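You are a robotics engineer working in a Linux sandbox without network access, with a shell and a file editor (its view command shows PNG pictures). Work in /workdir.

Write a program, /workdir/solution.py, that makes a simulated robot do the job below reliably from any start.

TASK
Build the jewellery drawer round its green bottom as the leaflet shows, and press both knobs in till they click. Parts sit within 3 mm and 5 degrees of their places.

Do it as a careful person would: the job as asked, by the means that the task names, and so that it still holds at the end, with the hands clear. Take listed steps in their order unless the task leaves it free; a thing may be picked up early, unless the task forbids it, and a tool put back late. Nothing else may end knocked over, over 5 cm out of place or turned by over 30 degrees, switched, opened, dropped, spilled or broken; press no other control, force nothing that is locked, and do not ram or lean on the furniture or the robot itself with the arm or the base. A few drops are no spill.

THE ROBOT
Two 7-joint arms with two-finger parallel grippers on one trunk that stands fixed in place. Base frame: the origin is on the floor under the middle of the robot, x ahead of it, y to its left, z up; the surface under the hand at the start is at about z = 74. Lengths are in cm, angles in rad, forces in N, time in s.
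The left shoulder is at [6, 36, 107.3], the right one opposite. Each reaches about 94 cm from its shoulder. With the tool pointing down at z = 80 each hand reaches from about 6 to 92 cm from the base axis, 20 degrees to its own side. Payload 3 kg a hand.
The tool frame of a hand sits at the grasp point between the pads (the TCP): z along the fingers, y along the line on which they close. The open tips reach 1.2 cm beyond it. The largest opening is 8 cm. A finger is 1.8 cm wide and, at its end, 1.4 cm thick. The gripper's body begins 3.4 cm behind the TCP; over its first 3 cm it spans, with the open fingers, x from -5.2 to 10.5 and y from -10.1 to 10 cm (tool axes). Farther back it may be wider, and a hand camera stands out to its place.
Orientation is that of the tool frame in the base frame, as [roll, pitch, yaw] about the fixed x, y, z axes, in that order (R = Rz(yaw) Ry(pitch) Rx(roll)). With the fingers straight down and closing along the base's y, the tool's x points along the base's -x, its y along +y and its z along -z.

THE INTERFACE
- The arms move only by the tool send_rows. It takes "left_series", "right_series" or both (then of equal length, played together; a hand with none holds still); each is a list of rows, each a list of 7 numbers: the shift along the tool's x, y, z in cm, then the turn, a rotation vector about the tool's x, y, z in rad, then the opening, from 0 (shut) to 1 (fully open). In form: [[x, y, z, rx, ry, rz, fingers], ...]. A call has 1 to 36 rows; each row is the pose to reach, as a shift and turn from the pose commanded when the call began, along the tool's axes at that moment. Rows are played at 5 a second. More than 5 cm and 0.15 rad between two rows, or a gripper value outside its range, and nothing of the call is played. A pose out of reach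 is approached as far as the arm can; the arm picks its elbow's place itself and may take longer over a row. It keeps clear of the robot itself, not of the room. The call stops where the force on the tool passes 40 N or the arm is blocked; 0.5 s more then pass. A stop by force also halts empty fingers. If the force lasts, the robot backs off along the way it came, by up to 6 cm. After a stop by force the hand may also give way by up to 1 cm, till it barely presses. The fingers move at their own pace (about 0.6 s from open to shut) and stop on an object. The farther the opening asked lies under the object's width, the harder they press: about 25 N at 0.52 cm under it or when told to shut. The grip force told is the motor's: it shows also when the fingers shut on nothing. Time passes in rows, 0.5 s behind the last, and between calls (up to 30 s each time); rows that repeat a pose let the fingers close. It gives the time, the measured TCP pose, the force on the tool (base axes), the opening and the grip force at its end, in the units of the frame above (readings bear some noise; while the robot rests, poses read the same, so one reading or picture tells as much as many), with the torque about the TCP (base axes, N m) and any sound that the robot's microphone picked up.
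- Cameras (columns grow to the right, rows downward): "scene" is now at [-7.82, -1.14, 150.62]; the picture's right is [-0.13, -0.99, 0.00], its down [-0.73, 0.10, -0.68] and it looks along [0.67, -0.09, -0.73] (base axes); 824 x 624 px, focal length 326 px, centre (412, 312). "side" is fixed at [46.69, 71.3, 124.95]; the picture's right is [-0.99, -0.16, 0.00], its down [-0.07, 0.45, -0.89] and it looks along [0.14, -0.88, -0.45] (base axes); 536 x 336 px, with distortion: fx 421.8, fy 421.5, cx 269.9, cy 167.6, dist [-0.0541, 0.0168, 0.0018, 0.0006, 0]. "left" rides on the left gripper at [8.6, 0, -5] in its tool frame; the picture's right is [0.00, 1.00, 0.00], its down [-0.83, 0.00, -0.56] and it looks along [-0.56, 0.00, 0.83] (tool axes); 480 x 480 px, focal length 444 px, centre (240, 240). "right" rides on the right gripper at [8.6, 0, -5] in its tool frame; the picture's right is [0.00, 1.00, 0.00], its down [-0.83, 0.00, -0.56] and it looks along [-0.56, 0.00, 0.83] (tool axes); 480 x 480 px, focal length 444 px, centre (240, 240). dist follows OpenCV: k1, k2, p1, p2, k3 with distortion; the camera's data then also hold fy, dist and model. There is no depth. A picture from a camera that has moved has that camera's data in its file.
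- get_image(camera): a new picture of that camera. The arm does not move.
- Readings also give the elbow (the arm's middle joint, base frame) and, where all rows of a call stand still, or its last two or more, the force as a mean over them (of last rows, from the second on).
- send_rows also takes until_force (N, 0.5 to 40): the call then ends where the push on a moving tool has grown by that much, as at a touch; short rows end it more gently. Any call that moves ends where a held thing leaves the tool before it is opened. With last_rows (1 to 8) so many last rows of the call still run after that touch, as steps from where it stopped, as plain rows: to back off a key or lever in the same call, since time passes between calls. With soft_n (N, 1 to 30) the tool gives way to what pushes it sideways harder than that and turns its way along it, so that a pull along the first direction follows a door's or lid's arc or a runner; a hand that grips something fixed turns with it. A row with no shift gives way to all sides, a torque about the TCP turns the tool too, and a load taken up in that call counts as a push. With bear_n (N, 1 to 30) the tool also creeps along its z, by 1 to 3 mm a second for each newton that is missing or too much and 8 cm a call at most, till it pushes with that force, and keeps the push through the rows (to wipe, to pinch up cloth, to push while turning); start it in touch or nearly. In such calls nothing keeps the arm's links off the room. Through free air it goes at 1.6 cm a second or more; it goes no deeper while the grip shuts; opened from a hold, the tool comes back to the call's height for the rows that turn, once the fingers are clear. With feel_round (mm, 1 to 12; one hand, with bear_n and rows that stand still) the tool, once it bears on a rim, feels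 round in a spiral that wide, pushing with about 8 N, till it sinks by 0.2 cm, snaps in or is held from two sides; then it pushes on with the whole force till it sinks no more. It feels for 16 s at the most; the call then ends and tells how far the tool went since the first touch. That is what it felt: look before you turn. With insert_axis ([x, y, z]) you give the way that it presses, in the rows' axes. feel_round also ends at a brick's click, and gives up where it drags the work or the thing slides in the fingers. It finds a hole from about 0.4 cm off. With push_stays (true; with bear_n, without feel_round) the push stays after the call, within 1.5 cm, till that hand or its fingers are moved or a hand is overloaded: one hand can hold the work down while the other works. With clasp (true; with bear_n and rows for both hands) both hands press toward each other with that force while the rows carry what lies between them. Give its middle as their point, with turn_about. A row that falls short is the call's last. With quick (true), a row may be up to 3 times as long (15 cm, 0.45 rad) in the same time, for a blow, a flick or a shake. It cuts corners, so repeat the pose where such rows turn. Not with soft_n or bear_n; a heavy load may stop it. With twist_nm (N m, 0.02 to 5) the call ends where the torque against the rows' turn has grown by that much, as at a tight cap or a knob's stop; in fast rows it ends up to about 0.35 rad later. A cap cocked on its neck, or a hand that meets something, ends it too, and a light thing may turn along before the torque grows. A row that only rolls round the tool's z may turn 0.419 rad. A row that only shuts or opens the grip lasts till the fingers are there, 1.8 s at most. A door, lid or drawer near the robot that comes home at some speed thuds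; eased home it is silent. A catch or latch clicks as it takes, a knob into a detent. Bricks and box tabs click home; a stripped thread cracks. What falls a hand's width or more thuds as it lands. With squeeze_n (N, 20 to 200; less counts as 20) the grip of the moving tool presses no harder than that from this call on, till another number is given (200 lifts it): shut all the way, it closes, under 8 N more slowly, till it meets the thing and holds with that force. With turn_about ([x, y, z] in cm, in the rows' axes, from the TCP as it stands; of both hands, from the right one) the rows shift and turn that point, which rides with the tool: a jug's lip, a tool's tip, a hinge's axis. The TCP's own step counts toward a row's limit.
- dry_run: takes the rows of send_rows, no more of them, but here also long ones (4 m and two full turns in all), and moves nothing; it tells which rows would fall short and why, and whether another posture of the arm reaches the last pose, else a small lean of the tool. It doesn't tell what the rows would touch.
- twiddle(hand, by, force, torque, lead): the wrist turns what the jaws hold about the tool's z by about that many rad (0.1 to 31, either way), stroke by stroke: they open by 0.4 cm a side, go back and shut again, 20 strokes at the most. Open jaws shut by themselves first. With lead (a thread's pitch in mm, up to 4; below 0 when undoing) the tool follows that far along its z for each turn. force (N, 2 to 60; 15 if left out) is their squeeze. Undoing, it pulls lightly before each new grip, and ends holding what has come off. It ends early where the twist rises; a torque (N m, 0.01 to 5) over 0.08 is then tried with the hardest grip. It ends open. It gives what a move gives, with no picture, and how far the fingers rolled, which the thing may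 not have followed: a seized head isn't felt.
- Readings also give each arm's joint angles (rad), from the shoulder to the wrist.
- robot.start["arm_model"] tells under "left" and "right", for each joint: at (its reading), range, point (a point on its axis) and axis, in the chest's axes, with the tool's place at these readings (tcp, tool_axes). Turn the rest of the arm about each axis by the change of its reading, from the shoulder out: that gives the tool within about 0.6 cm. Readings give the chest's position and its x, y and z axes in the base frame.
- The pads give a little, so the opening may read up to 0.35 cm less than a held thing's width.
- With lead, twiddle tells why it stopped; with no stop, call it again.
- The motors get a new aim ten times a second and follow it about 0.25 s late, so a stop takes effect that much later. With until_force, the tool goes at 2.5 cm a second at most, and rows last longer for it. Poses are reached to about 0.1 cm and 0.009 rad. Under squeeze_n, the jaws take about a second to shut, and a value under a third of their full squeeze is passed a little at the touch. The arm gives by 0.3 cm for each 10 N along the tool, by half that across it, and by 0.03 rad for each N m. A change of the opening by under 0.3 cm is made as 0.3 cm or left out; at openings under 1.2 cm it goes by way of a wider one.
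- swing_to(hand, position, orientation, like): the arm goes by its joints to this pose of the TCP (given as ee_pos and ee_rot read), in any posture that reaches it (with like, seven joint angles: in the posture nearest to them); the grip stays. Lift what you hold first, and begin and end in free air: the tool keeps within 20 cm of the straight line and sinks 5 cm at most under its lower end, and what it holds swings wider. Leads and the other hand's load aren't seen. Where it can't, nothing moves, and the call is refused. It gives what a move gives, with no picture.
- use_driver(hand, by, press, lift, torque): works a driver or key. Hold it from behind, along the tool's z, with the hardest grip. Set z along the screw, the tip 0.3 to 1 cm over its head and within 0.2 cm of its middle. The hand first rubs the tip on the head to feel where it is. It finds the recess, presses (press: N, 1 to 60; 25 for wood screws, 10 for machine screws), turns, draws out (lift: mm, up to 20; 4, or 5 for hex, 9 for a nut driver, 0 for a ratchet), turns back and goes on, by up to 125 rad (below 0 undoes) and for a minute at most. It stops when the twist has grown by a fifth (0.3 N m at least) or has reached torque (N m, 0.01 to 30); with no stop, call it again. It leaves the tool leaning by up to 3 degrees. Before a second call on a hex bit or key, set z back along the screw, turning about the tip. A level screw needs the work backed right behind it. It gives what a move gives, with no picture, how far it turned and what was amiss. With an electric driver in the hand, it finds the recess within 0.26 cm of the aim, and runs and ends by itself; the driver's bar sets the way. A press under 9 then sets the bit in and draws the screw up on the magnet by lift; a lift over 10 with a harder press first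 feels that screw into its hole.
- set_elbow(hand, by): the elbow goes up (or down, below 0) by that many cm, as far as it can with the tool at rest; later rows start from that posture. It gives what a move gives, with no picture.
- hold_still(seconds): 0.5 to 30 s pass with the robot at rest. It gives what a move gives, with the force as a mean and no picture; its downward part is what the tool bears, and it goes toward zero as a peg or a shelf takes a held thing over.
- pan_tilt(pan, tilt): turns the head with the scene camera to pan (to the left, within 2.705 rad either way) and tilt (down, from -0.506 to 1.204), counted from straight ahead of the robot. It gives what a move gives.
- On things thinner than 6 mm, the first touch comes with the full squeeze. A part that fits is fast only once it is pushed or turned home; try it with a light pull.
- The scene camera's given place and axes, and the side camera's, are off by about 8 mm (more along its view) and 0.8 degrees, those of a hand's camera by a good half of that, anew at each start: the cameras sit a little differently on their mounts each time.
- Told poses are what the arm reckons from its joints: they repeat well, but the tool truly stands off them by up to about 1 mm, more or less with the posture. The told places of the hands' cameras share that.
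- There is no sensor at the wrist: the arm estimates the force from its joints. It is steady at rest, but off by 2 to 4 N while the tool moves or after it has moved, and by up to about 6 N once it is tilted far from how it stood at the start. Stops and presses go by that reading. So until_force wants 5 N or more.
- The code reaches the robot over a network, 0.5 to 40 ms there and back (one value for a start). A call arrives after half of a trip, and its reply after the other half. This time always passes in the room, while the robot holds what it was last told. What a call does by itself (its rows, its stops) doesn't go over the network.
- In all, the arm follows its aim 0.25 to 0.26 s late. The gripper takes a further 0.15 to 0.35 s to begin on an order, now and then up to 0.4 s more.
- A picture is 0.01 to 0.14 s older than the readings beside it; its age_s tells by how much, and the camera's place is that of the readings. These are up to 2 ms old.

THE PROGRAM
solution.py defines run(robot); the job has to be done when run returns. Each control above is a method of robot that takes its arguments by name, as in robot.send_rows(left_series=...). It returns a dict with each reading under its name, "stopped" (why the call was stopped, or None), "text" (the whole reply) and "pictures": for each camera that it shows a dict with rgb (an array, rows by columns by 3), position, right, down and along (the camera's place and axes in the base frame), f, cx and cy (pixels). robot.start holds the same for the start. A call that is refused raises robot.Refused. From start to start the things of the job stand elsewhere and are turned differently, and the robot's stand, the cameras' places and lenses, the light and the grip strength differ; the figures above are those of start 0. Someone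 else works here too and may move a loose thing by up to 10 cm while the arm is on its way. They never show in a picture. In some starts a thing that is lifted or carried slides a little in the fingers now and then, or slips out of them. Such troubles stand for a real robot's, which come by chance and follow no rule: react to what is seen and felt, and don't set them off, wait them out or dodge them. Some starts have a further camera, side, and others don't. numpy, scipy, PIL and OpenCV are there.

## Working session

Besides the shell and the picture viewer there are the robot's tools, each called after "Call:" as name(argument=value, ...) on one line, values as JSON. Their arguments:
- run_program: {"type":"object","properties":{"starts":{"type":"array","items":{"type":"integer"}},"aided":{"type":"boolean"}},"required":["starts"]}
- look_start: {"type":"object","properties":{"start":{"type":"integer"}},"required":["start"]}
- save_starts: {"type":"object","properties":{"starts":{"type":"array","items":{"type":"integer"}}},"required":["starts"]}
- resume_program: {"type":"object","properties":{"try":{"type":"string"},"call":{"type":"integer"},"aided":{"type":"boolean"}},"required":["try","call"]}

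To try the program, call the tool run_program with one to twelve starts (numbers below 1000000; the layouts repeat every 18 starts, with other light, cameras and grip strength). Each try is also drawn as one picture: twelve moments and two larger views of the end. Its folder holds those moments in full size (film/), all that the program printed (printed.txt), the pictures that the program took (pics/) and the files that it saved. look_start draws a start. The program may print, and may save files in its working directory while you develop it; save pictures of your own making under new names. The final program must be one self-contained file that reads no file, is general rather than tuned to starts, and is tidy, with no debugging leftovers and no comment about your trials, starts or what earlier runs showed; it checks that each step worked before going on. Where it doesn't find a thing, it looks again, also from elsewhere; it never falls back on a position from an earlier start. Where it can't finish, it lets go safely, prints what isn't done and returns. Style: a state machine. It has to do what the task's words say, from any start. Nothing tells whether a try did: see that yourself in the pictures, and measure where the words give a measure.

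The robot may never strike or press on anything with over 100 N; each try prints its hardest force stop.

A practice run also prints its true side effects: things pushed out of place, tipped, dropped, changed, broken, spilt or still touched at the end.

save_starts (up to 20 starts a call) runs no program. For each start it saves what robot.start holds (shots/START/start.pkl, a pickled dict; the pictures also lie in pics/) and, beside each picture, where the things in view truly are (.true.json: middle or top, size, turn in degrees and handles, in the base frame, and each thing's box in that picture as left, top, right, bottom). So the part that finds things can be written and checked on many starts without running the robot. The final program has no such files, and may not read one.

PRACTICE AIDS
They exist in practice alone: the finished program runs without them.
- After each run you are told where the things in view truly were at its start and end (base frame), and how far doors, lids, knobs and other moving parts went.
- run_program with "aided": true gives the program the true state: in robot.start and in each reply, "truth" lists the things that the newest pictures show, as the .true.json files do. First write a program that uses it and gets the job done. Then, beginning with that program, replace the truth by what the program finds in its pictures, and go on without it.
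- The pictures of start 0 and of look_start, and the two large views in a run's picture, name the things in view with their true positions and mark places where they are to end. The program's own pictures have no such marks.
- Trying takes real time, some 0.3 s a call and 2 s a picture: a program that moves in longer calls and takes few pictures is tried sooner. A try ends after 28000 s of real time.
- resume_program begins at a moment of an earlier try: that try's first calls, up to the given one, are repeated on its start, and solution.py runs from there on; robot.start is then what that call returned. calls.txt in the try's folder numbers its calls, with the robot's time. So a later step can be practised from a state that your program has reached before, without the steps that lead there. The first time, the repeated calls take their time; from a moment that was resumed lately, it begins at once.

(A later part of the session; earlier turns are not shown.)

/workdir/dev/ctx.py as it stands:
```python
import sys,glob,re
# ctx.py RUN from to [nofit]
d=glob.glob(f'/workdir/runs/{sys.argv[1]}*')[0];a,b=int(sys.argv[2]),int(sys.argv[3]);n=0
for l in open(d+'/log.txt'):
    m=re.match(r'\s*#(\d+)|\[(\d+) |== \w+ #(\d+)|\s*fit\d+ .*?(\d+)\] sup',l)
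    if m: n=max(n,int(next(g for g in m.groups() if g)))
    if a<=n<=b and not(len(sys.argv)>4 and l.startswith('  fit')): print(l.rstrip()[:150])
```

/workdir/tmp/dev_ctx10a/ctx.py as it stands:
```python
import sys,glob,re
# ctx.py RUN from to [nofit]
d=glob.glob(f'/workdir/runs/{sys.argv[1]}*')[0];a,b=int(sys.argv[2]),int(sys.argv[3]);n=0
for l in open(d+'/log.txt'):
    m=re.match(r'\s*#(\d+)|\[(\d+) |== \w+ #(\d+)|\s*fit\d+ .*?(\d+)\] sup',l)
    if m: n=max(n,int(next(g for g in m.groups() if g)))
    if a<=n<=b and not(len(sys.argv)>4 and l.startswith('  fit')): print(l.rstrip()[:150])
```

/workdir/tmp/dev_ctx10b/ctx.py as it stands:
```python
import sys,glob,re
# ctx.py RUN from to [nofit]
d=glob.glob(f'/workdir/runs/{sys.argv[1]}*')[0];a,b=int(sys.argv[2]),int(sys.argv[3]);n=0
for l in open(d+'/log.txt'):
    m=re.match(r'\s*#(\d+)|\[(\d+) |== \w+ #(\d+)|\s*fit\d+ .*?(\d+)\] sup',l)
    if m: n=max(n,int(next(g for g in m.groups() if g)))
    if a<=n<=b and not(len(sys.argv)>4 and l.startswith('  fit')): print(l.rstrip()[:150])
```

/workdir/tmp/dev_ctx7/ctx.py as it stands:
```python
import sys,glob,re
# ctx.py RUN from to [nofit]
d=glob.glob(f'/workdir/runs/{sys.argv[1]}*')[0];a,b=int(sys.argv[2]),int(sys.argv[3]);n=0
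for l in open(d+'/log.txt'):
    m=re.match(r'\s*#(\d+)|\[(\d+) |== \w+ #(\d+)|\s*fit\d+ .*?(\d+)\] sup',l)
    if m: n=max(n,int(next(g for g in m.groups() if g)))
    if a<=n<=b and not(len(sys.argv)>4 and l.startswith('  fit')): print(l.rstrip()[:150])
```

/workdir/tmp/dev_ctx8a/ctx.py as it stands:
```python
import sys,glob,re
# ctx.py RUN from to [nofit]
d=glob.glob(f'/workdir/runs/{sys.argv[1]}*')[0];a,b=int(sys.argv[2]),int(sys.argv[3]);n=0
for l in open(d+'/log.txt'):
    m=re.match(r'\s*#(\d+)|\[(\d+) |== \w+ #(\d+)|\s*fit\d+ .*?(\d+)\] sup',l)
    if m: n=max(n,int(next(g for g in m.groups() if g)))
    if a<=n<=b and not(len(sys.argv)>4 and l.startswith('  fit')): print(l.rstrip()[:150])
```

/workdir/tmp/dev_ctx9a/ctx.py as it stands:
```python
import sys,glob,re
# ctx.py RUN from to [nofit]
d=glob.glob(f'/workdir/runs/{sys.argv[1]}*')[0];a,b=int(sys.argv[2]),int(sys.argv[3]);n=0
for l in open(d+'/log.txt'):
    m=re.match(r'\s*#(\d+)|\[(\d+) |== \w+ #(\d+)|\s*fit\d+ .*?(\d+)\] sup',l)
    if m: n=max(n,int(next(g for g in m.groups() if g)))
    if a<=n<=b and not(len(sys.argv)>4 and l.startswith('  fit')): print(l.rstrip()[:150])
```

Call:
run_program(starts=[104,105,106,107,108,109,110,111,112,113,114,115], aided=true)

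```text
start 104: the program ran to its end; ended at 1052 s after 837 calls; force stops 0; side effects: none; picture: runs/035_start104/film.png
truly, at the start (base frame, cm): lined drawer bottom middle [64.6, -4.6, 74.2], turned -94.0 degrees; drawer face middle [50.9, -1.9, 76.5], turned -93.0 degrees; drawer end middle [41.2, -2.0, 76.8], turned -90.0 degrees; drawer side middle [63.3, 19.5, 76.8], turned -90.0 degrees; short divider middle [63.3, 28.0, 75.6], turned -90.0 degrees; drawer side middle [63.3, 15.0, 76.8], turned -90.0 degrees; short divider middle [63.3, 23.8, 75.6], turned -90.0 degrees; long divider middle [50.8, 22.5, 75.6], turned -90.0 degrees; ring roll middle [62.9, -26.5, 75.4], turned -91.0 degrees; ring roll middle [83.0, -31.8, 75.4], turned -73.0 degrees; ring roll middle [64.0, -33.9, 75.4], turned -176.0 degrees; watch pillow middle [43.7, -24.8, 75.8], turned -1.0 degrees; small cover middle [53.6, -19.9, 74.5], turned -96.0 degrees; drawer pull middle [45.7, 27.0, 76.1], turned -47.0 degrees; small cover middle [42.8, -35.1, 74.5], turned 70.0 degrees; drawer pull middle [45.1, 13.4, 76.1], turned 88.0 degrees
truly, at the end (base frame, cm): lined drawer bottom middle [60.7, -4.8, 74.2], turned -92.0 degrees; drawer face middle [54.0, -4.6, 76.5], turned -92.0 degrees; drawer end middle [67.1, -5.0, 76.5], turned -92.0 degrees; drawer side middle [61.7, 5.0, 76.5], turned -92.0 degrees; short divider middle [60.6, -8.0, 75.7], turned -92.0 degrees; drawer side middle [61.1, -14.6, 76.5], turned -92.0 degrees; short divider middle [60.9, -1.6, 75.7], turned -92.0 degrees; long divider middle [60.7, -4.7, 75.7], turned -92.0 degrees; ring roll middle [59.7, 1.7, 75.9], turned -92.0 degrees; ring roll middle [56.0, 1.8, 75.9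], turned -91.0 degrees; ring roll middle [57.8, 1.7, 75.9], turned -92.0 degrees; watch pillow middle [57.4, -11.2, 76.3], turned -92.0 degrees; small cover middle [57.5, -4.6, 76.9], turned -92.0 degrees; drawer pull middle [52.4, -10.3, 76.9], turned -92.0 degrees; small cover middle [63.8, -4.8, 76.9], turned 88.0 degrees; drawer pull middle [52.8, 1.3, 76.9], turned -92.0 degrees
[837 t1052] The drawer is built and both knobs have clicked.

start 105: the program ran to its end; ended at 1353 s after 1053 calls; force stops 0; side effects: none; picture: runs/035_start105/film.png
truly, at the start (base frame, cm): lined drawer bottom middle [65.8, -10.1, 74.2], turned -91.0 degrees; drawer face middle [53.9, -13.3, 76.5], turned -79.0 degrees; drawer end middle [46.2, -12.0, 76.8], turned -90.0 degrees; drawer side middle [68.3, 9.5, 76.8], turned -90.0 degrees; short divider middle [68.3, 18.0, 75.6], turned -90.0 degrees; drawer side middle [68.3, 5.0, 76.8], turned -90.0 degrees; short divider middle [68.3, 13.8, 75.6], turned -90.0 degrees; long divider middle [55.8, 12.5, 75.6], turned -90.0 degrees; ring roll middle [40.9, -16.7, 75.4], turned 94.0 degrees; ring roll middle [67.5, -27.6, 75.4], turned 133.0 degrees; ring roll middle [90.3, -44.8, 75.4], turned 151.0 degrees; watch pillow middle [80.6, -41.1, 75.8], turned 32.0 degrees; small cover middle [44.7, -30.6, 74.5], turned -19.0 degrees; drawer pull middle [50.6, 1.0, 76.1], turned 156.0 degrees; small cover middle [48.5, -41.1, 74.5], turned -63.0 degrees; drawer pull middle [45.7, -24.0, 76.1], turned 109.0 degrees
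truly, at the end (base frame, cm): lined drawer bottom middle [65.9, -10.1, 74.2], turned -91.0 degrees; drawer face middle [59.2, -9.9, 76.5], turned -92.0 degrees; drawer end middle [72.3, -10.2, 76.5], turned -92.0 degrees; drawer side middle [66.9, -0.3, 76.5], turned -91.0 degrees; short divider middle [65.9, -13.2, 75.7], turned -91.0 degrees; drawer side middle [66.3, -19.9, 76.5], turned -92.0 degrees; short divider middle [66.1, -6.8, 75.7], turned -91.0 degrees; long divider middle [65.9, -10.0, 75.7], turned -92.0 degrees; ring roll middle [63.1, -3.5, 75.9], turned 89.0 degrees; ring roll middle [64.9, -3.6, 75.9], turned 89.0 degrees; ring roll middle [61.1, -3.5, 75.9], turned 89.0 degrees; watch pillow middle [62.6, -16.5, 76.3], turned -91.0 degrees; small cover middle [62.7, -9.9, 76.9], turned -92.0 degrees; drawer pull middle [58.0, -4.1, 76.9], turned -92.0 degrees; small cover middle [69.0, -10.0, 76.9], turned -91.0 degrees; drawer pull middle [57.6, -15.7, 76.9], turned -92.0 degrees
[1052 t1353] The drawer is built and both knobs have clicked.

start 106: the program ran to its end; ended at 1017 s after 803 calls; force stops 0; side effects: none; picture: runs/035_start106/film.png
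truly, at the start (base frame, cm): lined drawer bottom middle [60.1, -10.1, 74.2], turned -89.0 degrees; drawer face middle [50.9, -8.9, 76.5], turned -87.0 degrees; drawer end middle [41.2, -7.0, 76.8], turned -90.0 degrees; drawer side middle [63.3, 14.5, 76.8], turned -90.0 degrees; short divider middle [63.3, 23.0, 75.6], turned -90.0 degrees; drawer side middle [63.3, 10.0, 76.8], turned -90.0 degrees; short divider middle [63.3, 18.8, 75.6], turned -90.0 degrees; long divider middle [50.8, 17.5, 75.6], turned -90.0 degrees; ring roll middle [53.4, -24.7, 75.4], turned 147.0 degrees; ring roll middle [45.4, -17.8, 75.4], turned 103.0 degrees; ring roll middle [73.3, -39.7, 75.4], turned 124.0 degrees; watch pillow middle [66.3, -28.4, 75.8], turned -146.0 degrees; small cover middle [40.7, -39.2, 74.5], turned 108.0 degrees; drawer pull middle [41.7, 12.4, 76.1], turned 159.0 degrees; small cover middle [44.0, -26.9, 74.5], turned -18.0 degrees; drawer pull middle [68.3, 3.7, 76.1], turned 146.0 degrees
truly, at the end (base frame, cm): lined drawer bottom middle [61.5, -11.0, 74.2], turned -88.0 degrees; drawer face middle [54.8, -11.2, 76.5], turned -88.0 degrees; drawer end middle [67.9, -10.7, 76.5], turned -88.0 degrees; drawer side middle [62.0, -1.1, 76.5], turned -88.0 degrees; short divider middle [61.7, -14.1, 75.7], turned -88.0 degrees; drawer side middle [62.5, -20.7, 76.5], turned -88.0 degrees; short divider middle [61.5, -7.7, 75.7], turned -88.0 degrees; long divider middle [61.6, -10.9, 75.7], turned -88.0 degrees; ring roll middle [56.4, -4.7, 75.9], turned 92.0 degrees; ring roll middle [60.1, -4.6, 75.9], turned 92.0 degrees; ring roll middle [58.3, -4.6, 75.9], turned 92.0 degrees; watch pillow middle [58.5, -17.5, 76.3], turned -88.0 degrees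; small cover middle [64.7, -10.8, 76.9], turned 92.0 degrees; drawer pull middle [53.6, -17.0, 76.9], turned -88.0 degrees; small cover middle [58.4, -11.1, 76.9], turned -88.0 degrees; drawer pull middle [53.3, -5.4, 76.9], turned -88.0 degrees
[803 t1017] The drawer is built and both knobs have clicked.

start 107: the program ran to its end; ended at 1047 s after 812 calls; force stops 0; side effects: none; picture: runs/035_start107/film.png
truly, at the start (base frame, cm): lined drawer bottom middle [68.2, 4.7, 74.2], turned 101.0 degrees; drawer face middle [52.2, 2.2, 76.5], turned -94.0 degrees; drawer end middle [46.2, 3.0, 76.8], turned -90.0 degrees; drawer side middle [68.3, 24.5, 76.8], turned -90.0 degrees; short divider middle [68.3, 33.0, 75.6], turned -90.0 degrees; drawer side middle [68.3, 20.0, 76.8], turned -90.0 degrees; short divider middle [68.3, 28.8, 75.6], turned -90.0 degrees; long divider middle [55.8, 27.5, 75.6], turned -90.0 degrees; ring roll middle [72.9, -32.3, 75.4], turned 14.0 degrees; ring roll middle [81.1, -26.9, 75.4], turned -72.0 degrees; ring roll middle [72.1, -14.7, 75.4], turned -155.0 degrees; watch pillow middle [70.0, -24.8, 75.8], turned -154.0 degrees; small cover middle [60.2, -15.6, 74.5], turned 28.0 degrees; drawer pull middle [46.7, 36.3, 76.1], turned 141.0 degrees; small cover middle [48.7, -15.7, 74.5], turned 73.0 degrees; drawer pull middle [43.2, 1.5, 76.1], turned -91.0 degrees
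truly, at the end (base frame, cm): lined drawer bottom middle [65.2, 3.6, 74.2], turned 98.0 degrees; drawer face middle [58.6, 2.7, 76.5], turned -82.0 degrees; drawer end middle [71.7, 4.4, 76.5], turned -82.0 degrees; drawer side middle [64.7, 13.4, 76.5], turned -82.0 degrees; short divider middle [65.8, 0.4, 75.7], turned -82.0 degrees; drawer side middle [67.3, -6.1, 76.5], turned -82.0 degrees; short divider middle [64.9, 6.8, 75.7], turned -82.0 degrees; long divider middle [65.3, 3.6, 75.7], turned -82.0 degrees; ring roll middle [59.5, 9.3, 75.9], turned 98.0 degrees; ring roll middle [61.3, 9.5, 75.9], turned -83.0 degrees; ring roll middle [63.2, 9.8, 75.9], turned -82.0 degrees; watch pillow middle [63.1, -3.2, 76.3], turned -82.0 degrees; small cover middle [62.2, 3.2, 76.9], turned 97.0 degrees; drawer pull middle [58.0, -3.3, 76.9], turned -82.0 degrees; small cover middle [68.4, 4.0, 76.9], turned 98.0 degrees; drawer pull middle [56.5, 8.2, 76.9], turned -82.0 degrees
[812 t1047] The drawer is built and both knobs have clicked.

start 108: the program ran to its end; ended at 1333 s after 1019 calls; force stops 0; side effects: none; picture: runs/035_start108/film.png
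truly, at the start (base frame, cm): lined drawer bottom middle [72.3, -22.3, 74.2], turned -21.0 degrees; drawer face middle [56.3, -11.4, 76.5], turned -96.0 degrees; drawer end middle [51.2, -12.0, 76.8], turned -90.0 degrees; drawer side middle [73.3, 9.5, 76.8], turned -90.0 degrees; short divider middle [73.3, 18.0, 75.6], turned -90.0 degrees; drawer side middle [73.3, 5.0, 76.8], turned -90.0 degrees; short divider middle [73.3, 13.8, 75.6], turned -90.0 degrees; long divider middle [60.8, 12.5, 75.6], turned -90.0 degrees; ring roll middle [49.5, -43.6, 75.4], turned 165.0 degrees; ring roll middle [57.0, -47.5, 75.4], turned -169.0 degrees; ring roll middle [73.6, -40.5, 75.4], turned -83.0 degrees; watch pillow middle [93.5, -38.8, 75.8], turned 7.0 degrees; small cover middle [52.1, -29.5, 74.5], turned -135.0 degrees; drawer pull middle [46.8, -4.2, 76.1], turned -120.0 degrees; small cover middle [57.3, -41.0, 74.5], turned -90.0 degrees; drawer pull middle [49.6, 3.9, 76.1], turned 64.0 degrees
truly, at the end (base frame, cm): lined drawer bottom middle [69.1, -11.2, 74.2], turned -85.0 degrees; drawer face middle [62.4, -11.7, 76.5], turned -85.0 degrees; drawer end middle [75.5, -10.6, 76.5], turned -85.0 degrees; drawer side middle [69.0, -1.3, 76.5], turned -85.0 degrees; short divider middle [69.5, -14.3, 75.7], turned -85.0 degrees; drawer side middle [70.7, -20.9, 76.5], turned -85.0 degrees; short divider middle [68.9, -7.9, 75.7], turned -85.0 degrees; long divider middle [69.2, -11.1, 75.7], turned -85.0 degrees; ring roll middle [65.5, -5.0, 75.9], turned -85.0 degrees; ring roll middle [63.6, -5.2, 75.9], turned -85.0 degrees; ring roll middle [67.4, -4.8, 75.9], turned -85.0 degrees; watch pillow middle [66.5, -17.7, 76.3], turned 95.0 degrees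; small cover middle [66.0, -11.4, 76.9], turned -85.0 degrees; drawer pull middle [60.6, -6.1, 76.9], turned -85.0 degrees; small cover middle [72.2, -10.8, 76.9], turned -85.0 degrees; drawer pull middle [61.6, -17.6, 76.9], turned -85.0 degrees
[1019 t1333] The drawer is built and both knobs have clicked.

start 109: the program ran to its end; ended at 1055 s after 817 calls; force stops 0; side effects: none; picture: runs/035_start109/film.png
truly, at the start (base frame, cm): lined drawer bottom middle [66.5, 5.4, 74.2], turned -92.0 degrees; drawer face middle [56.8, 4.8, 76.5], turned -91.0 degrees; drawer end middle [46.2, 8.0, 76.8], turned -90.0 degrees; drawer side middle [68.3, 29.5, 76.8], turned -90.0 degrees; short divider middle [68.3, 38.0, 75.6], turned -90.0 degrees; drawer side middle [68.3, 25.0, 76.8], turned -90.0 degrees; short divider middle [68.3, 33.8, 75.6], turned -90.0 degrees; long divider middle [55.8, 32.5, 75.6], turned -90.0 degrees; ring roll middle [45.0, -23.2, 75.4], turned -21.0 degrees; ring roll middle [75.1, -28.3, 75.4], turned -154.0 degrees; ring roll middle [48.9, -28.4, 75.4], turned 4.0 degrees; watch pillow middle [71.4, -21.5, 75.8], turned -86.0 degrees; small cover middle [49.6, -15.4, 74.5], turned 0.0 degrees; drawer pull middle [43.8, 39.8, 76.1], turned 144.0 degrees; small cover middle [69.7, -11.6, 74.5], turned -70.0 degrees; drawer pull middle [63.4, 19.2, 76.1], turned -154.0 degrees
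truly, at the end (base frame, cm): lined drawer bottom middle [65.5, 0.2, 74.2], turned -92.0 degrees; drawer face middle [58.8, 0.4, 76.5], turned -92.0 degrees; drawer end middle [71.9, 0.0, 76.5], turned -92.0 degrees; drawer side middle [66.5, 10.0, 76.5], turned -92.0 degrees; short divider middle [65.4, -3.0, 75.7], turned -92.0 degrees; drawer side middle [65.9, -9.7, 76.5], turned -92.0 degrees; short divider middle [65.6, 3.4, 75.7], turned -92.0 degrees; long divider middle [65.5, 0.2, 75.7], turned -92.0 degrees; ring roll middle [62.7, 6.7, 75.9], turned 88.0 degrees; ring roll middle [64.5, 6.7, 75.9], turned -92.0 degrees; ring roll middle [60.8, 6.8, 75.9], turned 88.0 degrees; watch pillow middle [62.1, -6.2, 76.3], turned -92.0 degrees; small cover middle [62.4, 0.4, 76.9], turned -92.0 degrees; drawer pull middle [57.2, -5.3, 76.9], turned -92.0 degrees; small cover middle [68.5, 0.1, 76.9], turned 88.0 degrees; drawer pull middle [57.6, 6.3, 76.9], turned -92.0 degrees
[817 t1055] The drawer is built and both knobs have clicked.

start 110: the program ran to its end; ended at 1125 s after 873 calls; force stops 1, the hardest at 40 N; side effects: none; picture: runs/035_start110/film.png
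truly, at the start (base frame, cm): lined drawer bottom middle [76.5, -1.7, 74.2], turned -92.0 degrees; drawer face middle [60.9, 0.3, 76.5], turned -87.0 degrees; drawer end middle [56.2, -2.0, 76.8], turned -90.0 degrees; drawer side middle [78.3, 19.5, 76.8], turned -90.0 degrees; short divider middle [78.3, 28.0, 75.6], turned -90.0 degrees; drawer side middle [78.3, 15.0, 76.8], turned -90.0 degrees; short divider middle [78.3, 23.8, 75.6], turned -90.0 degrees; long divider middle [65.8, 22.5, 75.6], turned -90.0 degrees; ring roll middle [83.7, -16.5, 75.4], turned 81.0 degrees; ring roll middle [55.5, -22.8, 75.4], turned -129.0 degrees; ring roll middle [65.9, -15.4, 75.4], turned 70.0 degrees; watch pillow middle [86.4, -35.9, 75.8], turned -13.0 degrees; small cover middle [65.6, -25.5, 74.5], turned -165.0 degrees; drawer pull middle [56.3, 13.4, 76.1], turned -166.0 degrees; small cover middle [77.3, -39.5, 74.5], turned 12.0 degrees; drawer pull middle [53.0, -14.2, 76.1], turned 3.0 degrees
truly, at the end (base frame, cm): lined drawer bottom middle [69.7, -0.8, 74.2], turned -92.0 degrees; drawer face middle [63.0, -0.7, 76.5], turned -92.0 degrees; drawer end middle [76.2, -0.9, 76.5], turned -92.0 degrees; drawer side middle [70.8, 9.0, 76.5], turned -91.0 degrees; short divider middle [69.7, -4.0, 75.7], turned -91.0 degrees; drawer side middle [70.2, -10.6, 76.5], turned -92.0 degrees; short divider middle [69.9, 2.4, 75.7], turned -91.0 degrees; long divider middle [69.8, -0.8, 75.7], turned -92.0 degrees; ring roll middle [66.8, 5.7, 75.9], turned 89.0 degrees; ring roll middle [65.0, 5.8, 75.9], turned -92.0 degrees; ring roll middle [68.8, 5.7, 75.9], turned 88.0 degrees; watch pillow middle [66.4, -7.2, 76.3], turned 88.0 degrees; small cover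 middle [66.8, -0.8, 76.9], turned -92.0 degrees; drawer pull middle [61.8, 5.2, 76.9], turned -92.0 degrees; small cover middle [72.9, -0.8, 76.9], turned 88.0 degrees; drawer pull middle [61.5, -6.4, 76.9], turned -92.0 degrees
[873 t1125] The drawer is built and both knobs have clicked.

start 111: the program ran to its end; ended at 1087 s after 823 calls; force stops 0; side effects: none; picture: runs/035_start111/film.png
truly, at the start (base frame, cm): lined drawer bottom middle [68.6, -4.4, 74.2], turned -86.0 degrees; drawer face middle [52.5, -5.4, 76.5], turned -88.0 degrees; drawer end middle [46.2, -7.0, 76.8], turned -90.0 degrees; drawer side middle [68.3, 14.5, 76.8], turned -90.0 degrees; short divider middle [68.3, 23.0, 75.6], turned -90.0 degrees; drawer side middle [68.3, 10.0, 76.8], turned -90.0 degrees; short divider middle [68.3, 18.8, 75.6], turned -90.0 degrees; long divider middle [55.8, 17.5, 75.6], turned -90.0 degrees; ring roll middle [69.8, -24.5, 75.4], turned 39.0 degrees; ring roll middle [71.9, -37.9, 75.4], turned -56.0 degrees; ring roll middle [68.5, -31.2, 75.4], turned -21.0 degrees; watch pillow middle [54.7, -39.1, 75.8], turned 51.0 degrees; small cover middle [51.9, -25.2, 74.5], turned -18.0 degrees; drawer pull middle [51.2, 16.1, 76.1], turned 120.0 degrees; small cover middle [45.5, -37.1, 74.5], turned -100.0 degrees; drawer pull middle [50.0, 11.2, 76.1], turned -20.0 degrees
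truly, at the end (base frame, cm): lined drawer bottom middle [68.5, -4.5, 74.2], turned -88.0 degrees; drawer face middle [61.8, -4.7, 76.5], turned -88.0 degrees; drawer end middle [74.9, -4.2, 76.5], turned -88.0 degrees; drawer side middle [68.9, 5.4, 76.5], turned -88.0 degrees; short divider middle [68.6, -7.6, 75.7], turned -88.0 degrees; drawer side middle [69.6, -14.2, 76.5], turned -88.0 degrees; short divider middle [68.4, -1.2, 75.7], turned -88.0 degrees; long divider middle [68.5, -4.4, 75.7], turned -88.0 degrees; ring roll middle [67.0, 2.0, 75.9], turned 92.0 degrees; ring roll middle [63.3, 1.8, 75.9], turned -88.0 degrees; ring roll middle [65.2, 1.9, 75.9], turned 92.0 degrees; watch pillow middle [65.6, -11.0, 76.3], turned 92.0 degrees; small cover middle [65.5, -4.6, 76.9], turned -88.0 degrees; drawer pull middle [60.6, -10.5, 76.9], turned -88.0 degrees; small cover middle [71.6, -4.2, 76.9], turned -88.0 degrees; drawer pull middle [60.2, 1.1, 76.9], turned -88.0 degrees
[823 t1087] The drawer is built and both knobs have clicked.

start 112: the program ran to its end; ended at 1051 s after 811 calls; force stops 0; side effects: none; picture: runs/035_start112/film.png
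truly, at the start (base frame, cm): lined drawer bottom middle [63.1, 5.0, 74.2], turned 91.0 degrees; drawer face middle [46.1, 13.1, 76.5], turned -91.0 degrees; drawer end middle [41.2, 3.0, 76.8], turned -90.0 degrees; drawer side middle [63.3, 24.5, 76.8], turned -90.0 degrees; short divider middle [63.3, 33.0, 75.6], turned -90.0 degrees; drawer side middle [63.3, 20.0, 76.8], turned -90.0 degrees; short divider middle [63.3, 28.8, 75.6], turned -90.0 degrees; long divider middle [50.8, 27.5, 75.6], turned -90.0 degrees; ring roll middle [55.7, -13.9, 75.4], turned 16.0 degrees; ring roll middle [47.9, -7.1, 75.4], turned 25.0 degrees; ring roll middle [76.0, -24.9, 75.4], turned 27.0 degrees; watch pillow middle [64.9, -32.6, 75.8], turned -132.0 degrees; small cover middle [46.3, -17.0, 74.5], turned -76.0 degrees; drawer pull middle [53.3, 30.4, 76.1], turned 4.0 degrees; small cover middle [66.6, -18.4, 74.5], turned 138.0 degrees; drawer pull middle [52.2, -1.9, 76.1], turned 90.0 degrees
truly, at the end (base frame, cm): lined drawer bottom middle [61.2, 5.0, 74.2], turned 91.0 degrees; drawer face middle [54.5, 5.0, 76.5], turned -89.0 degrees; drawer end middle [67.6, 5.2, 76.5], turned -89.0 degrees; drawer side middle [61.7, 14.9, 76.5], turned -89.0 degrees; short divider middle [61.3, 1.9, 75.7], turned -89.0 degrees; drawer side middle [62.0, -4.7, 76.5], turned -89.0 degrees; short divider middle [61.2, 8.3, 75.7], turned -89.0 degrees; long divider middle [61.2, 5.1, 75.7], turned -89.0 degrees; ring roll middle [58.0, 11.5, 75.9], turned 91.0 degrees; ring roll middle [59.8, 11.5, 75.9], turned 91.0 degrees; ring roll middle [56.1, 11.5, 75.9], turned 91.0 degrees; watch pillow middle [58.1, -1.4, 76.3], turned -89.0 degrees; small cover middle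 [64.3, 5.1, 76.9], turned -89.0 degrees; drawer pull middle [53.2, -0.8, 76.9], turned -89.0 degrees; small cover middle [58.2, 5.1, 76.9], turned 91.0 degrees; drawer pull middle [53.0, 10.7, 76.9], turned -89.0 degrees
[811 t1051] The drawer is built and both knobs have clicked.

start 113: the program ran to its end; ended at 1223 s after 961 calls; force stops 0; side effects: none; picture: runs/035_start113/film.png
truly, at the start (base frame, cm): lined drawer bottom middle [62.8, 1.0, 74.2], turned -93.0 degrees; drawer face middle [46.7, 6.0, 76.5], turned -84.0 degrees; drawer end middle [41.2, 3.0, 76.8], turned -90.0 degrees; drawer side middle [63.3, 24.5, 76.8], turned -90.0 degrees; short divider middle [63.3, 33.0, 75.6], turned -90.0 degrees; drawer side middle [63.3, 20.0, 76.8], turned -90.0 degrees; short divider middle [63.3, 28.8, 75.6], turned -90.0 degrees; long divider middle [50.8, 27.5, 75.6], turned -90.0 degrees; ring roll middle [41.8, -17.0, 75.4], turned 124.0 degrees; ring roll middle [63.2, -18.1, 75.4], turned -94.0 degrees; ring roll middle [71.0, -20.8, 75.4], turned -1.0 degrees; watch pillow middle [65.1, -34.1, 75.8], turned -21.0 degrees; small cover middle [52.4, -16.2, 74.5], turned 113.0 degrees; drawer pull middle [44.9, 23.5, 76.1], turned -129.0 degrees; small cover middle [40.4, -27.3, 74.5], turned 92.0 degrees; drawer pull middle [67.7, 15.0, 76.1], turned 33.0 degrees
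truly, at the end (base frame, cm): lined drawer bottom middle [56.9, 2.6, 74.2], turned -105.0 degrees; drawer face middle [50.5, 4.4, 76.5], turned -105.0 degrees; drawer end middle [63.2, 1.0, 76.5], turned -105.0 degrees; drawer side middle [60.2, 11.9, 76.5], turned -105.0 degrees; short divider middle [56.2, -0.4, 75.7], turned -105.0 degrees; drawer side middle [55.1, -7.0, 76.5], turned -105.0 degrees; short divider middle [57.9, 5.7, 75.7], turned -105.0 degrees; long divider middle [57.0, 2.7, 75.7], turned -105.0 degrees; ring roll middle [55.6, 9.6, 75.9], turned 75.0 degrees; ring roll middle [57.4, 9.1, 75.9], turned -105.0 degrees; ring roll middle [53.8, 10.1, 75.9], turned 75.0 degrees; watch pillow middle [52.4, -2.8, 76.3], turned 75.0 degrees; small cover middle [53.9, 3.4, 76.9], turned 75.0 degrees; drawer pull middle [47.6, -0.8, 76.9], turned -105.0 degrees; small cover middle [60.1, 1.8, 76.9], turned 75.0 degrees; drawer pull middle [50.7, 10.4, 76.9], turned -105.0 degrees
[961 t1223] The drawer is built and both knobs have clicked.

start 114: the program ran to its end; ended at 1401 s after 1096 calls; force stops 0; side effects: none; picture: runs/035_start114/film.png
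truly, at the start (base frame, cm): lined drawer bottom middle [67.0, -8.2, 74.2], turned -80.0 degrees; drawer face middle [56.0, -2.0, 76.5], turned -93.0 degrees; drawer end middle [51.2, -7.0, 76.8], turned -90.0 degrees; drawer side middle [73.3, 14.5, 76.8], turned -90.0 degrees; short divider middle [73.3, 23.0, 75.6], turned -90.0 degrees; drawer side middle [73.3, 10.0, 76.8], turned -90.0 degrees; short divider middle [73.3, 18.8, 75.6], turned -90.0 degrees; long divider middle [60.8, 17.5, 75.6], turned -90.0 degrees; ring roll middle [68.7, -26.9, 75.4], turned -147.0 degrees; ring roll middle [59.5, -32.9, 75.4], turned -18.0 degrees; ring roll middle [58.5, -25.7, 75.4], turned -90.0 degrees; watch pillow middle [89.3, -40.4, 75.8], turned 77.0 degrees; small cover middle [69.6, -43.2, 74.5], turned -58.0 degrees; drawer pull middle [47.1, 9.7, 76.1], turned 104.0 degrees; small cover middle [52.0, -42.4, 74.5], turned -63.0 degrees; drawer pull middle [79.9, 3.8, 76.1], turned 123.0 degrees
truly, at the end (base frame, cm): lined drawer bottom middle [63.8, -5.5, 74.2], turned -88.0 degrees; drawer face middle [57.1, -5.7, 76.5], turned -88.0 degrees; drawer end middle [70.2, -5.1, 76.5], turned -88.0 degrees; drawer side middle [64.1, 4.4, 76.5], turned -87.0 degrees; short divider middle [64.0, -8.6, 75.7], turned 93.0 degrees; drawer side middle [64.9, -15.2, 76.5], turned -88.0 degrees; short divider middle [63.7, -2.2, 75.7], turned -87.0 degrees; long divider middle [63.8, -5.4, 75.7], turned -88.0 degrees; ring roll middle [60.5, 0.9, 75.9], turned -88.0 degrees; ring roll middle [58.7, 0.8, 75.9], turned -87.0 degrees; ring roll middle [62.3, 1.0, 75.9], turned -88.0 degrees; watch pillow middle [60.9, -12.0, 76.3], turned 93.0 degrees; small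 cover middle [67.0, -5.2, 76.9], turned -88.0 degrees; drawer pull middle [56.0, -11.6, 76.9], turned -88.0 degrees; small cover middle [60.6, -5.6, 76.9], turned -88.0 degrees; drawer pull middle [55.5, 0.0, 76.9], turned -88.0 degrees
[1096 t1401] The drawer is built and both knobs have clicked.

start 115: the program ran to its end; ended at 1226 s after 957 calls; force stops 0; side effects: none; picture: runs/035_start115/film.png
truly, at the start (base frame, cm): lined drawer bottom middle [64.7, -10.7, 74.2], turned -84.0 degrees; drawer face middle [47.6, -12.0, 76.5], turned -90.0 degrees; drawer end middle [41.2, -12.0, 76.8], turned -90.0 degrees; drawer side middle [63.3, 9.5, 76.8], turned -90.0 degrees; short divider middle [63.3, 18.0, 75.6], turned -90.0 degrees; drawer side middle [63.3, 5.0, 76.8], turned -90.0 degrees; short divider middle [63.3, 13.8, 75.6], turned -90.0 degrees; long divider middle [50.8, 12.5, 75.6], turned -90.0 degrees; ring roll middle [52.8, -1.7, 75.4], turned -126.0 degrees; ring roll middle [63.3, -31.8, 75.4], turned -106.0 degrees; ring roll middle [58.4, -25.8, 75.4], turned -4.0 degrees; watch pillow middle [84.5, -33.4, 75.8], turned 160.0 degrees; small cover middle [44.1, -35.1, 74.5], turned -166.0 degrees; drawer pull middle [76.7, 21.0, 76.1], turned -50.0 degrees; small cover middle [44.9, -45.1, 74.5], turned 21.0 degrees; drawer pull middle [62.9, 24.2, 76.1], turned 175.0 degrees
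truly, at the end (base frame, cm): lined drawer bottom middle [54.3, -9.6, 74.2], turned -91.0 degrees; drawer face middle [47.6, -9.5, 76.5], turned -91.0 degrees; drawer end middle [60.7, -9.7, 76.5], turned -91.0 degrees; drawer side middle [55.2, 0.2, 76.5], turned -91.0 degrees; short divider middle [54.3, -12.8, 75.7], turned 89.0 degrees; drawer side middle [54.8, -19.5, 76.5], turned -91.0 degrees; short divider middle [54.4, -6.4, 75.7], turned -91.0 degrees; long divider middle [54.3, -9.6, 75.7], turned -91.0 degrees; ring roll middle [51.4, -3.1, 75.9], turned -91.0 degrees; ring roll middle [49.5, -3.1, 75.9], turned -91.0 degrees; ring roll middle [53.2, -3.2, 75.9], turned 89.0 degrees; watch pillow middle [51.0, -16.0, 76.3], turned 89.0 degrees; small cover middle [51.3, -9.5, 76.9], turned -91.0 degrees; drawer pull middle [46.1, -15.2, 76.9], turned -91.0 degrees; small cover middle [57.4, -9.6, 76.9], turned 89.0 degrees; drawer pull middle [46.4, -3.6, 76.9], turned -91.0 degrees
[957 t1226] The drawer is built and both knobs have clicked.
```

```bash
cd /workdir && export OMP_NUM_THREADS=1 OPENBLAS_NUM_THREADS=1 && cp -r dev tmp/dev_ctx11a && python3 dev/score.py 035 | grep -v "FLIP\|calls \|The drawer is built" | cut -c1-170; python3 tmp/s1.py 35 | head -15
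```

```text
035_start104 15 parts seen, worst 0.14 small cover tilt 2 yaw 1 snaps 2
      FLAW face: off [ 0.02  0.03 -0.  ] turned 0.000 support 0.61 free 0.73 rise 0.04 proud None
    [732 t904] the knob is caught 0.48 cm over its seat
035_start105 15 parts seen, worst 0.24 ring roll tilt 2 yaw 1 snaps 2
    [116 t179] approach: the face has slipped out of the fingers
    [134 t199] found the face at [ 54.  -13.3  76.5]
    [239 t313] lower: the right side has slipped out of the fingers
    [258 t334] found the right side at [ 66.3 -19.9  76.5]
    [284 t370] the end has moved 0.47 cm in the fingers
    [284 t370] approach: the end has to be gripped anew
    [720 t908] set_down: the knob has slipped out of the fingers
    [739 t921] found the knob at [ 56.7 -28.7  74.9]
      REFUSED swing_to it found no way there; nothing moved
    [770 t968] Traceback (most recent call last):
      File "solution.py", line 2649, in g
      File "solution.py", line 2051, in plan
      File "solution.py", line 1881, in untwist
      File "solution.py", line 1193, in untwist
      File "solution.py", line 2585, in call
    [770 t968] plan: it found no way there; nothing moved
    [951 t1208] the knob is caught 0.38 cm over its seat
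035_start106 15 parts seen, worst 0.17 ring roll tilt 2 yaw 0 snaps 2
    [704 t875] the knob is caught 0.44 cm over its seat
035_start107 15 parts seen, worst 0.19 drawer end tilt 2 yaw 1 snaps 2
      FLAW front roll: off [ 0.07 -0.01  0.  ] turned 0.001 support 0.55 free 0.78 rise 0.37 proud None
    [429 t530] the front roll stands high
      FLAW front roll: off [0.07 0.03 0.  ] turned 0.000 support 0.57 free 0.78 rise 0.35 proud 0.1100026064863755
    [645 t826] the knob is caught 0.60 cm over its seat
    [652 t832] the knob is caught 0.62 cm over its seat
    [658 t838] the knob is caught 0.69 cm over its seat
    [664 t843] the knob is caught 0.64 cm over its seat
035_start108 15 parts seen, worst 0.18 ring roll tilt 2 yaw 0 snaps 2
    [53 t105] slide_bottom: the bottom is not under the fingers
    [72 t122] found the bottom at [ 69.1 -14.   74.3]
    [467 t622] the short divider has moved 0.40 cm in the fingers
    [760 t998] approach: the knob has slipped out of the fingers
    [787 t1023] found the knob at [ 67.6 -30.1  74.7]
    [828 t1079] the knob has moved 0.25 cm in the fingers
    [914 t1192] the knob is caught 0.44 cm over its seat
035_start109 15 parts seen, worst 0.14 watch pillow tilt 2 yaw 0 snaps 2
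035_start110 15 parts seen, worst 0.23 small cover tilt 2 yaw 1 snaps 2
    [416 t534] pick: the roll is not in the fingers, which have shut to 0.0 cm
    [435 t551] found the roll at [ 55.6 -31.6  75.4]
    [610 t782] the knob is caught 0.52 cm over its seat
    [617 t789] the knob is caught 0.52 cm over its seat
    [623 t795] the knob is caught 0.52 cm over its seat
    [635 t810] pick: the knob is not where it was
    [655 t831] found the knob at [ 71.9 -29.5  75.9]
    [706 t902] the knob is caught 0.53 cm over its seat
035_start111 15 parts seen, worst 0.19 small cover tilt 2 yaw 0 snaps 2
    [216 t296] the end has moved 1.04 cm in the fingers
    [216 t296] approach: the end has to be gripped anew
      FLAW front roll: off [ 0.07  0.02 -0.  ] turned -0.017 support 0.50 free 0.65 rise 0.22 proud None
      FLAW right pull: off [-0.02 -0.17 -0.  ] turned 0.005 support 0.82 free 0.82 rise -0.04 proud 0.0
035_start112 15 parts seen, worst 0.20 ring roll tilt 2 yaw 0 snaps 2
    [552 t694] pick: the cover is not in the fingers, which have shut to 0.0 cm
    [571 t715] found the cover at [ 43.3 -23.6  74.5]
035_start113 15 parts seen, worst 0.21 small cover tilt 2 yaw 0 snaps 2
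    [85 t145] slide_bottom: the bottom is not where it was
    [103 t161] found the bottom at [56.9  2.6 74.3]
    [253 t344] the left side has moved 0.16 cm in the fingers
      FLAW pillow: off [-0.07  0.17 -0.  ] turned 0.002 support 0.62 free 0.67 rise 0.20 proud None
    [686 t863] the knob has moved 0.26 cm in the fingers
    [690 t868] the knob is caught 0.64 cm over its seat
    [695 t872] the knob is caught 0.62 cm over its seat
    [703 t880] the knob is caught 1.09 cm over its seat
    [712 t888] the knob is caught 0.62 cm over its seat
    [721 t896] the knob is caught 1.11 cm over its seat
    [730 t905] the knob is caught 0.60 cm over its seat
    [731 t906] back_out: the knob does not go in
    [853 t1072] the knob is caught 0.46 cm over its seat
035_start114 15 parts seen, worst 0.22 small cover tilt 2 yaw 1 snaps 2
    [157 t218] approach: the right side has slipped out of the fingers
    [175 t236] found the right side at [69.  -1.6 77. ]
    [362 t451] approach: the short divider has slipped out of the fingers
    [380 t469] found the short divider at [69.4  9.1 76. ]
    [422 t521] approach: the short divider has slipped out of the fingers
    [440 t538] found the short divider at [55.2 15.1 75.2]
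    [648 t802] the pillow has moved 0.54 cm in the fingers
    [880 t1101] approach: the knob has slipped out of the fingers
    [899 t1118] found the knob at [ 67.4 -21.7  74.7]
035_start115 15 parts seen, worst 0.12 drawer pull tilt 2 yaw 0 snaps 2
    [83 t140] slide_bottom: the bottom is not where it was
    [101 t157] found the bottom at [55.3 -9.5 74.3]
    [394 t500] the short divider is caught 4.00 cm over its seat
    [434 t548] approach: the short divider has slipped out of the fingers
    [452 t565] found the short divider at [58.9  2.8 75.2]
    [535 t676] the roll has moved 0.32 cm in the fingers
('drawer end', np.int64(0)) 12 mean [-0.05  0.03  0.  ] sd [0.07 0.05 0.  ] max 0.19
('drawer face', np.int64(0)) 12 mean [-0.02  0.    0.  ] sd [0.07 0.02 0.  ] max 0.13
('drawer pull', np.int64(0)) 12 mean [-0.03 -0.05  0.  ] sd [0.05 0.05 0.  ] max 0.13
('drawer pull', np.int64(1)) 12 mean [-0.04 -0.09  0.  ] sd [0.06 0.05 0.  ] max 0.21
('drawer side', np.int64(0)) 12 mean [-0.04  0.05  0.  ] sd [0.03 0.07 0.  ] max 0.17
('drawer side', np.int64(1)) 12 mean [-0.01  0.02  0.  ] sd [0.06 0.07 0.  ] max 0.14
('long divider', np.int64(0)) 12 mean [-0.07  0.04 -0.05] sd [0.05 0.05 0.  ] max 0.15
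('ring roll', np.int64(0)) 12 mean [-0.07  0.05  0.05] sd [0.05 0.06 0.  ] max 0.18
('ring roll', np.int64(1)) 12 mean [-0.06  0.05  0.05] sd [0.06 0.06 0.  ] max 0.24
('ring roll', np.int64(2)) 12 mean [-0.06  0.03  0.05] sd [0.05 0.04 0.  ] max 0.2
('short divider', np.int64(0)) 12 mean [-0.06  0.08 -0.05] sd [0.05 0.05 0.  ] max 0.18
('short divider', np.int64(1)) 12 mean [-0.05  0.07 -0.05] sd [0.06 0.05 0.  ] max 0.17
('small cover', np.int64(0)) 12 mean [-0.04  0.02  0.  ] sd [0.07 0.09 0.  ] max 0.23
('small cover', np.int64(1)) 12 mean [-0.09  0.05  0.  ] sd [0.07 0.08 0.  ] max 0.22
('watch pillow', np.int64(0)) 12 mean [ 0.02 -0.03 -0.  ] sd [0.07 0.08 0.  ] max 0.16
```

```bash
cd /workdir && python3 dev/ctx.py 035_start105 762 782 nofit | cut -c1-200 | grep -v "File\|^    " | head -40; grep -n "passed its limit" runs/035_start110/log.txt | cut -c1-200; python3 dev/ctx.py 035_start110 604 660 nofit | cut -c1-150 | head -90
```

```text
  #762 t960 r n9  p[ 54.   -32.58  80.57] F[0. 0. 1.] gap2.26
  #765 t961 r n3  p[ 53.97 -32.5   83.82] F[ 2. -0.  1.] gap2.26
  #766 t963 r n5  p[ 53.83 -36.11  86.88] F[ 1.  0. -0.] gap7.96
  #768 t965 r n8  p[ 52.81 -30.77  87.24] F[1. 0. 0.] gap7.96   FLIP [1.239, 0.354, -1.105, 2.433, 0.663, 0.696, 0.656]
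== plan #769
  #770 t968 r n11  p[ 51.97 -50.16 105.93] F[ 1. -0. -2.] gap7.96   FLIP [1.873, 0.307, -2.222, 2.3, 0.284, 1.052, -0.52]
  REFUSED swing_to it found no way there; nothing moved
[770 t968] Traceback (most recent call last):
Refused: it found no way there; nothing moved

[770 t968] plan: it found no way there; nothing moved
== plan #770
  #771 t969 r n3  p[ 51.99 -50.14 105.93] F[ 1. -0. -2.] gap7.96   FLIP [1.873, 0.307, -2.222, 2.3, 0.284, 1.051, -0.52]
  #772 t974 r n0 hand=right posit=[52.0, -50.0, 106.0] orien=[3.141592653589793, 2.220446049250313e-16, 3.141592653589793] like=[-0.3, -0.1, 0.0, 2.3,
== review #772
  #773 t975 r n2  p[ 52.   -50.03 105.98] F[ 1.  1. -2.] gap7.96
  #774 t976 r n2  p[ 52.   -50.03 105.98] F[ 1.  1. -1.] gap4.97
  #775 t977 l n2  p[ 52.06  49.98 105.93] F[ 1. -2. -2.] gap8.01
  #776 t978 l n2  p[ 52.06  49.98 105.93] F[ 1. -2. -2.] gap4.99
  #777 t980 r n8  p[ 45.94 -38.34 104.52] F[ 1.  0. -1.] gap4.97
  #779 t982 r n6  p[ 59.99 -37.42 104.82] F[ 0.  0. -2.] gap4.97
  #781 t984 r n5  p[ 69.77 -34.28 105.9 ] F[-0.  0. -0.] gap4.97
1633:  #814 t1035 r n6  p[61.96  5.18 80.35] F[ 0.  1. -0.] gap2.92 stopped in row 2: the force on the tool passed its limit at 40 N (the readings are from after the stop) 
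  #605 t777 r n2  p[ 72.02 -27.89  77.63] F[ 0.  2. -1.] gap1.24
  #606 t778 r n2  p[ 72.02 -27.89  77.63] F[ 0.  2. -1.] gap1.24
  #607 t778 r n2  p[ 72.03 -27.78  77.68] F[0. 2. 1.] gap1.24
  #608 t779 r n2  p[ 71.99 -27.89  77.67] F[ 0.  2. -0.] gap1.24
  #609 t780 r n2  p[ 71.99 -27.89  77.66] F[ 0.  2. -0.] gap1.24
== lower #609
  #610 t782 r n6 until=7 p[ 72.02 -27.77  77.05] F[0. 1. 1.] gap1.24 stopped in row 6: TOUCH
== back_out #610
[610 t782] the knob is caught 0.52 cm over its seat
  #611 t783 r n3  p[ 71.99 -27.8   77.91] F[-1.  2. -2.] gap1.24
== align #611
  #612 t784 r n3  p[ 72.01 -27.82  78.11] F[-0.  2. -1.] gap1.24
  #614 t785 r n2  p[ 71.97 -27.82  77.62] F[ 1.  1. -0.] gap1.24
  #615 t786 r n2  p[ 72.05 -27.82  77.62] F[-1.  1.  0.] gap1.24
  #616 t787 r n2  p[ 72.   -27.84  77.63] F[-1.  3. -0.] gap1.24
== lower #616
  #617 t789 r n6 until=7 p[ 72.03 -27.81  77.05] F[-1.  3.  5.] gap1.24
== back_out #617
[617 t789] the knob is caught 0.52 cm over its seat
  #618 t790 r n3  p[ 72.01 -27.87  77.67] F[ 1.  2. -2.] gap1.24
== align #618
  #619 t791 r n3  p[ 71.89 -27.92  78.09] F[ 0.  2. -1.] gap1.24
  #621 t792 r n2  p[ 71.92 -27.87  77.64] F[ 1.  1. -0.] gap1.24
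  #622 t793 r n2  p[ 71.85 -27.83  77.6 ] F[ 1.  2. -0.] gap1.24
== lower #622
  #623 t795 r n6 until=7 p[ 71.91 -27.81  77.05] F[-1.  2.  6.] gap1.24
== back_out #623
[623 t795] the knob is caught 0.52 cm over its seat
  #624 t796 r n3  p[ 71.88 -27.81  77.65] F[ 0.  2. -3.] gap1.24
== align #624
  #625 t797 r n3  p[ 72.19 -27.84  78.11] F[-2.  2. -2.] gap1.24
  #627 t798 r n2  p[ 72.19 -27.82  77.6 ] F[1. 2. 0.] gap1.24
  #628 t799 r n2  p[ 72.14 -27.85  77.61] F[ 1.  2. -2.] gap1.24
== lower #628
  #629 t801 r n6 until=7 p[ 72.13 -27.8   77.03] F[-1.  2.  3.] gap1.24
== let_go #629
  #630 t803 r n6  p[ 72.13 -27.79  77.04] F[ 0.  2. -1.] gap1.75
  #631 t805 r n7  p[ 72.11 -27.85  80.6 ] F[ 1.  3. -2.] gap1.75
== plan #631
== pick #632 ('knob', 'right', 'front knob', 'lean 0.00', 'width 1.3 open 2.7', '')
  #633 t806 r n3  p[ 72.07 -27.9   83.77] F[ 2.  2. -2.] gap1.75
  #634 t810 r n13  p[ 72.04 -28.41  85.73] F[ 0.  1. -1.] gap7.99
[635 t810] pick: the knob is not where it was
== plan #635
== search #635
  #639 t812 r n9  p[ 72.91 -25.73 101.25] F[-1.  2. -1.] gap7.99
  #641 t814 r n8  p[ 65.53 -35.13  99.66] F[-1.  1.  0.] gap7.99
  #643 t817 r n11  p[ 59.32 -25.21  98.04] F[ 0.  0. -1.] gap7.99   FLIP [1.368, 0.208, -1.182, 2.229, 0.237, 0.799, 0.297]
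  #645 t820 r n9  p[ 51.93 -50.03 106.  ] F[-1.  1. -0.] gap7.99   FLIP [0.986, -0.531, -1.169, 2.285, -0.538, 1.141, 0.117]
  #646 t823 r n0 hand=right posit=[52.0, -50.0, 106.0] orien=[3.141592653589793, 2.220446049250313e-16, 3.141592653589793] like=[-0.3, -0.1, 0.0, 2.3,
  #650 t826 r n11  p[ 73.39 -29.91  88.84] F[-0. -0.  0.] gap7.99
  #652 t828 r n8  p[ 69.99 -30.94  88.85] F[-0.  2. -2.] gap7.99
  #654 t831 r n12  p[ 66.68 -27.03  87.62] F[ 0. -0. -1.] gap7.99
[655 t831] found the knob at [ 71.9 -29.5  75.9]
== plan #655
== check #655
  #658 t838 r n10  p[71.13 -3.56 94.45] F[-1.  1. -0.] gap7.99
  #660 t842 r n16  p[67.75 -1.94 94.6 ] F[-0.  1. -0.] gap7.99
```

```bash
cd /workdir && python3 dev/ctx.py 035_start110 805 822 nofit | cut -c1-190 | grep -v "FLAW" | head -30; cat runs/035_start110/printed.txt | grep -n -i "limit" | cut -c1-400 | head -3; grep -c "REFUSED" runs/02[3-9]*/log.txt runs/03*/log.txt | grep -v ":0"; grep -h "REFUSED" runs/02[3-9]*/log.txt runs/03*/log.txt | cut -c1-120 | sort | uniq -c
```

```text
  #805 t1025 r n2  p[61.92  5.17 83.62] F[ 0.  2. -0.] gap1.91
  #806 t1026 r n2  p[61.91  5.17 83.63] F[0. 2. 0.] gap1.91
  #807 t1026 r n2  p[61.8   5.28 83.62] F[-0.  0.  0.] gap1.91
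  #808 t1027 r n2  p[61.89  5.27 83.59] F[-0. -0. -0.] gap1.91
== lower #808
  #809 t1029 r n6 until=7 p[61.82  5.23 82.76] F[-1.  0.  1.] gap1.91
  #810 t1031 r n6 until=7 p[61.9   5.19 81.89] F[-1.  1. -0.] gap1.91
  #811 t1032 r n6 until=7 p[61.97  5.23 81.1 ] F[-0.  1.  1.] gap1.91
  #812 t1034 r n6 until=7 p[61.96  5.21 80.35] F[-1.  1.  4.] gap1.91
== let_go #813
  #814 t1035 r n6  p[61.96  5.18 80.35] F[ 0.  1. -0.] gap2.92 stopped in row 2: the force on the tool passed its limit at 40 N (the readings are from
  #815 t1037 r n5  p[62.02  5.12 82.79] F[ 0.  2. -3.] gap2.41
== press_home #815
  #816 t1040 r n6 squee=20 p[62.01  5.22 82.82] F[ 1.  1. -2.] gap0.00
  #817 t1040 r n1  p[61.99  5.2  83.87] F[-0.  1. -2.] gap0.00
  #818 t1042 r n3  p[61.97  5.3  84.96] F[ 0.  0. -1.] gap0.00
  #819 t1047 r n28 until=6 p[61.96  5.29 80.29] F[0. 1. 0.] gap0.00 stopped in row 26: TOUCH
  #820 t1050 r n26 until=20 p[61.97  5.28 80.29] F[0. 1. 1.] gap0.00 stopped in row 12: TOUCH
  #821 t1051 r n4  p[61.94  5.24 82.27] F[-1.  2. -2.] gap0.00
== check #821
runs/035_start105/log.txt:1
      1   REFUSED swing_to it found no way there; nothing moved
```

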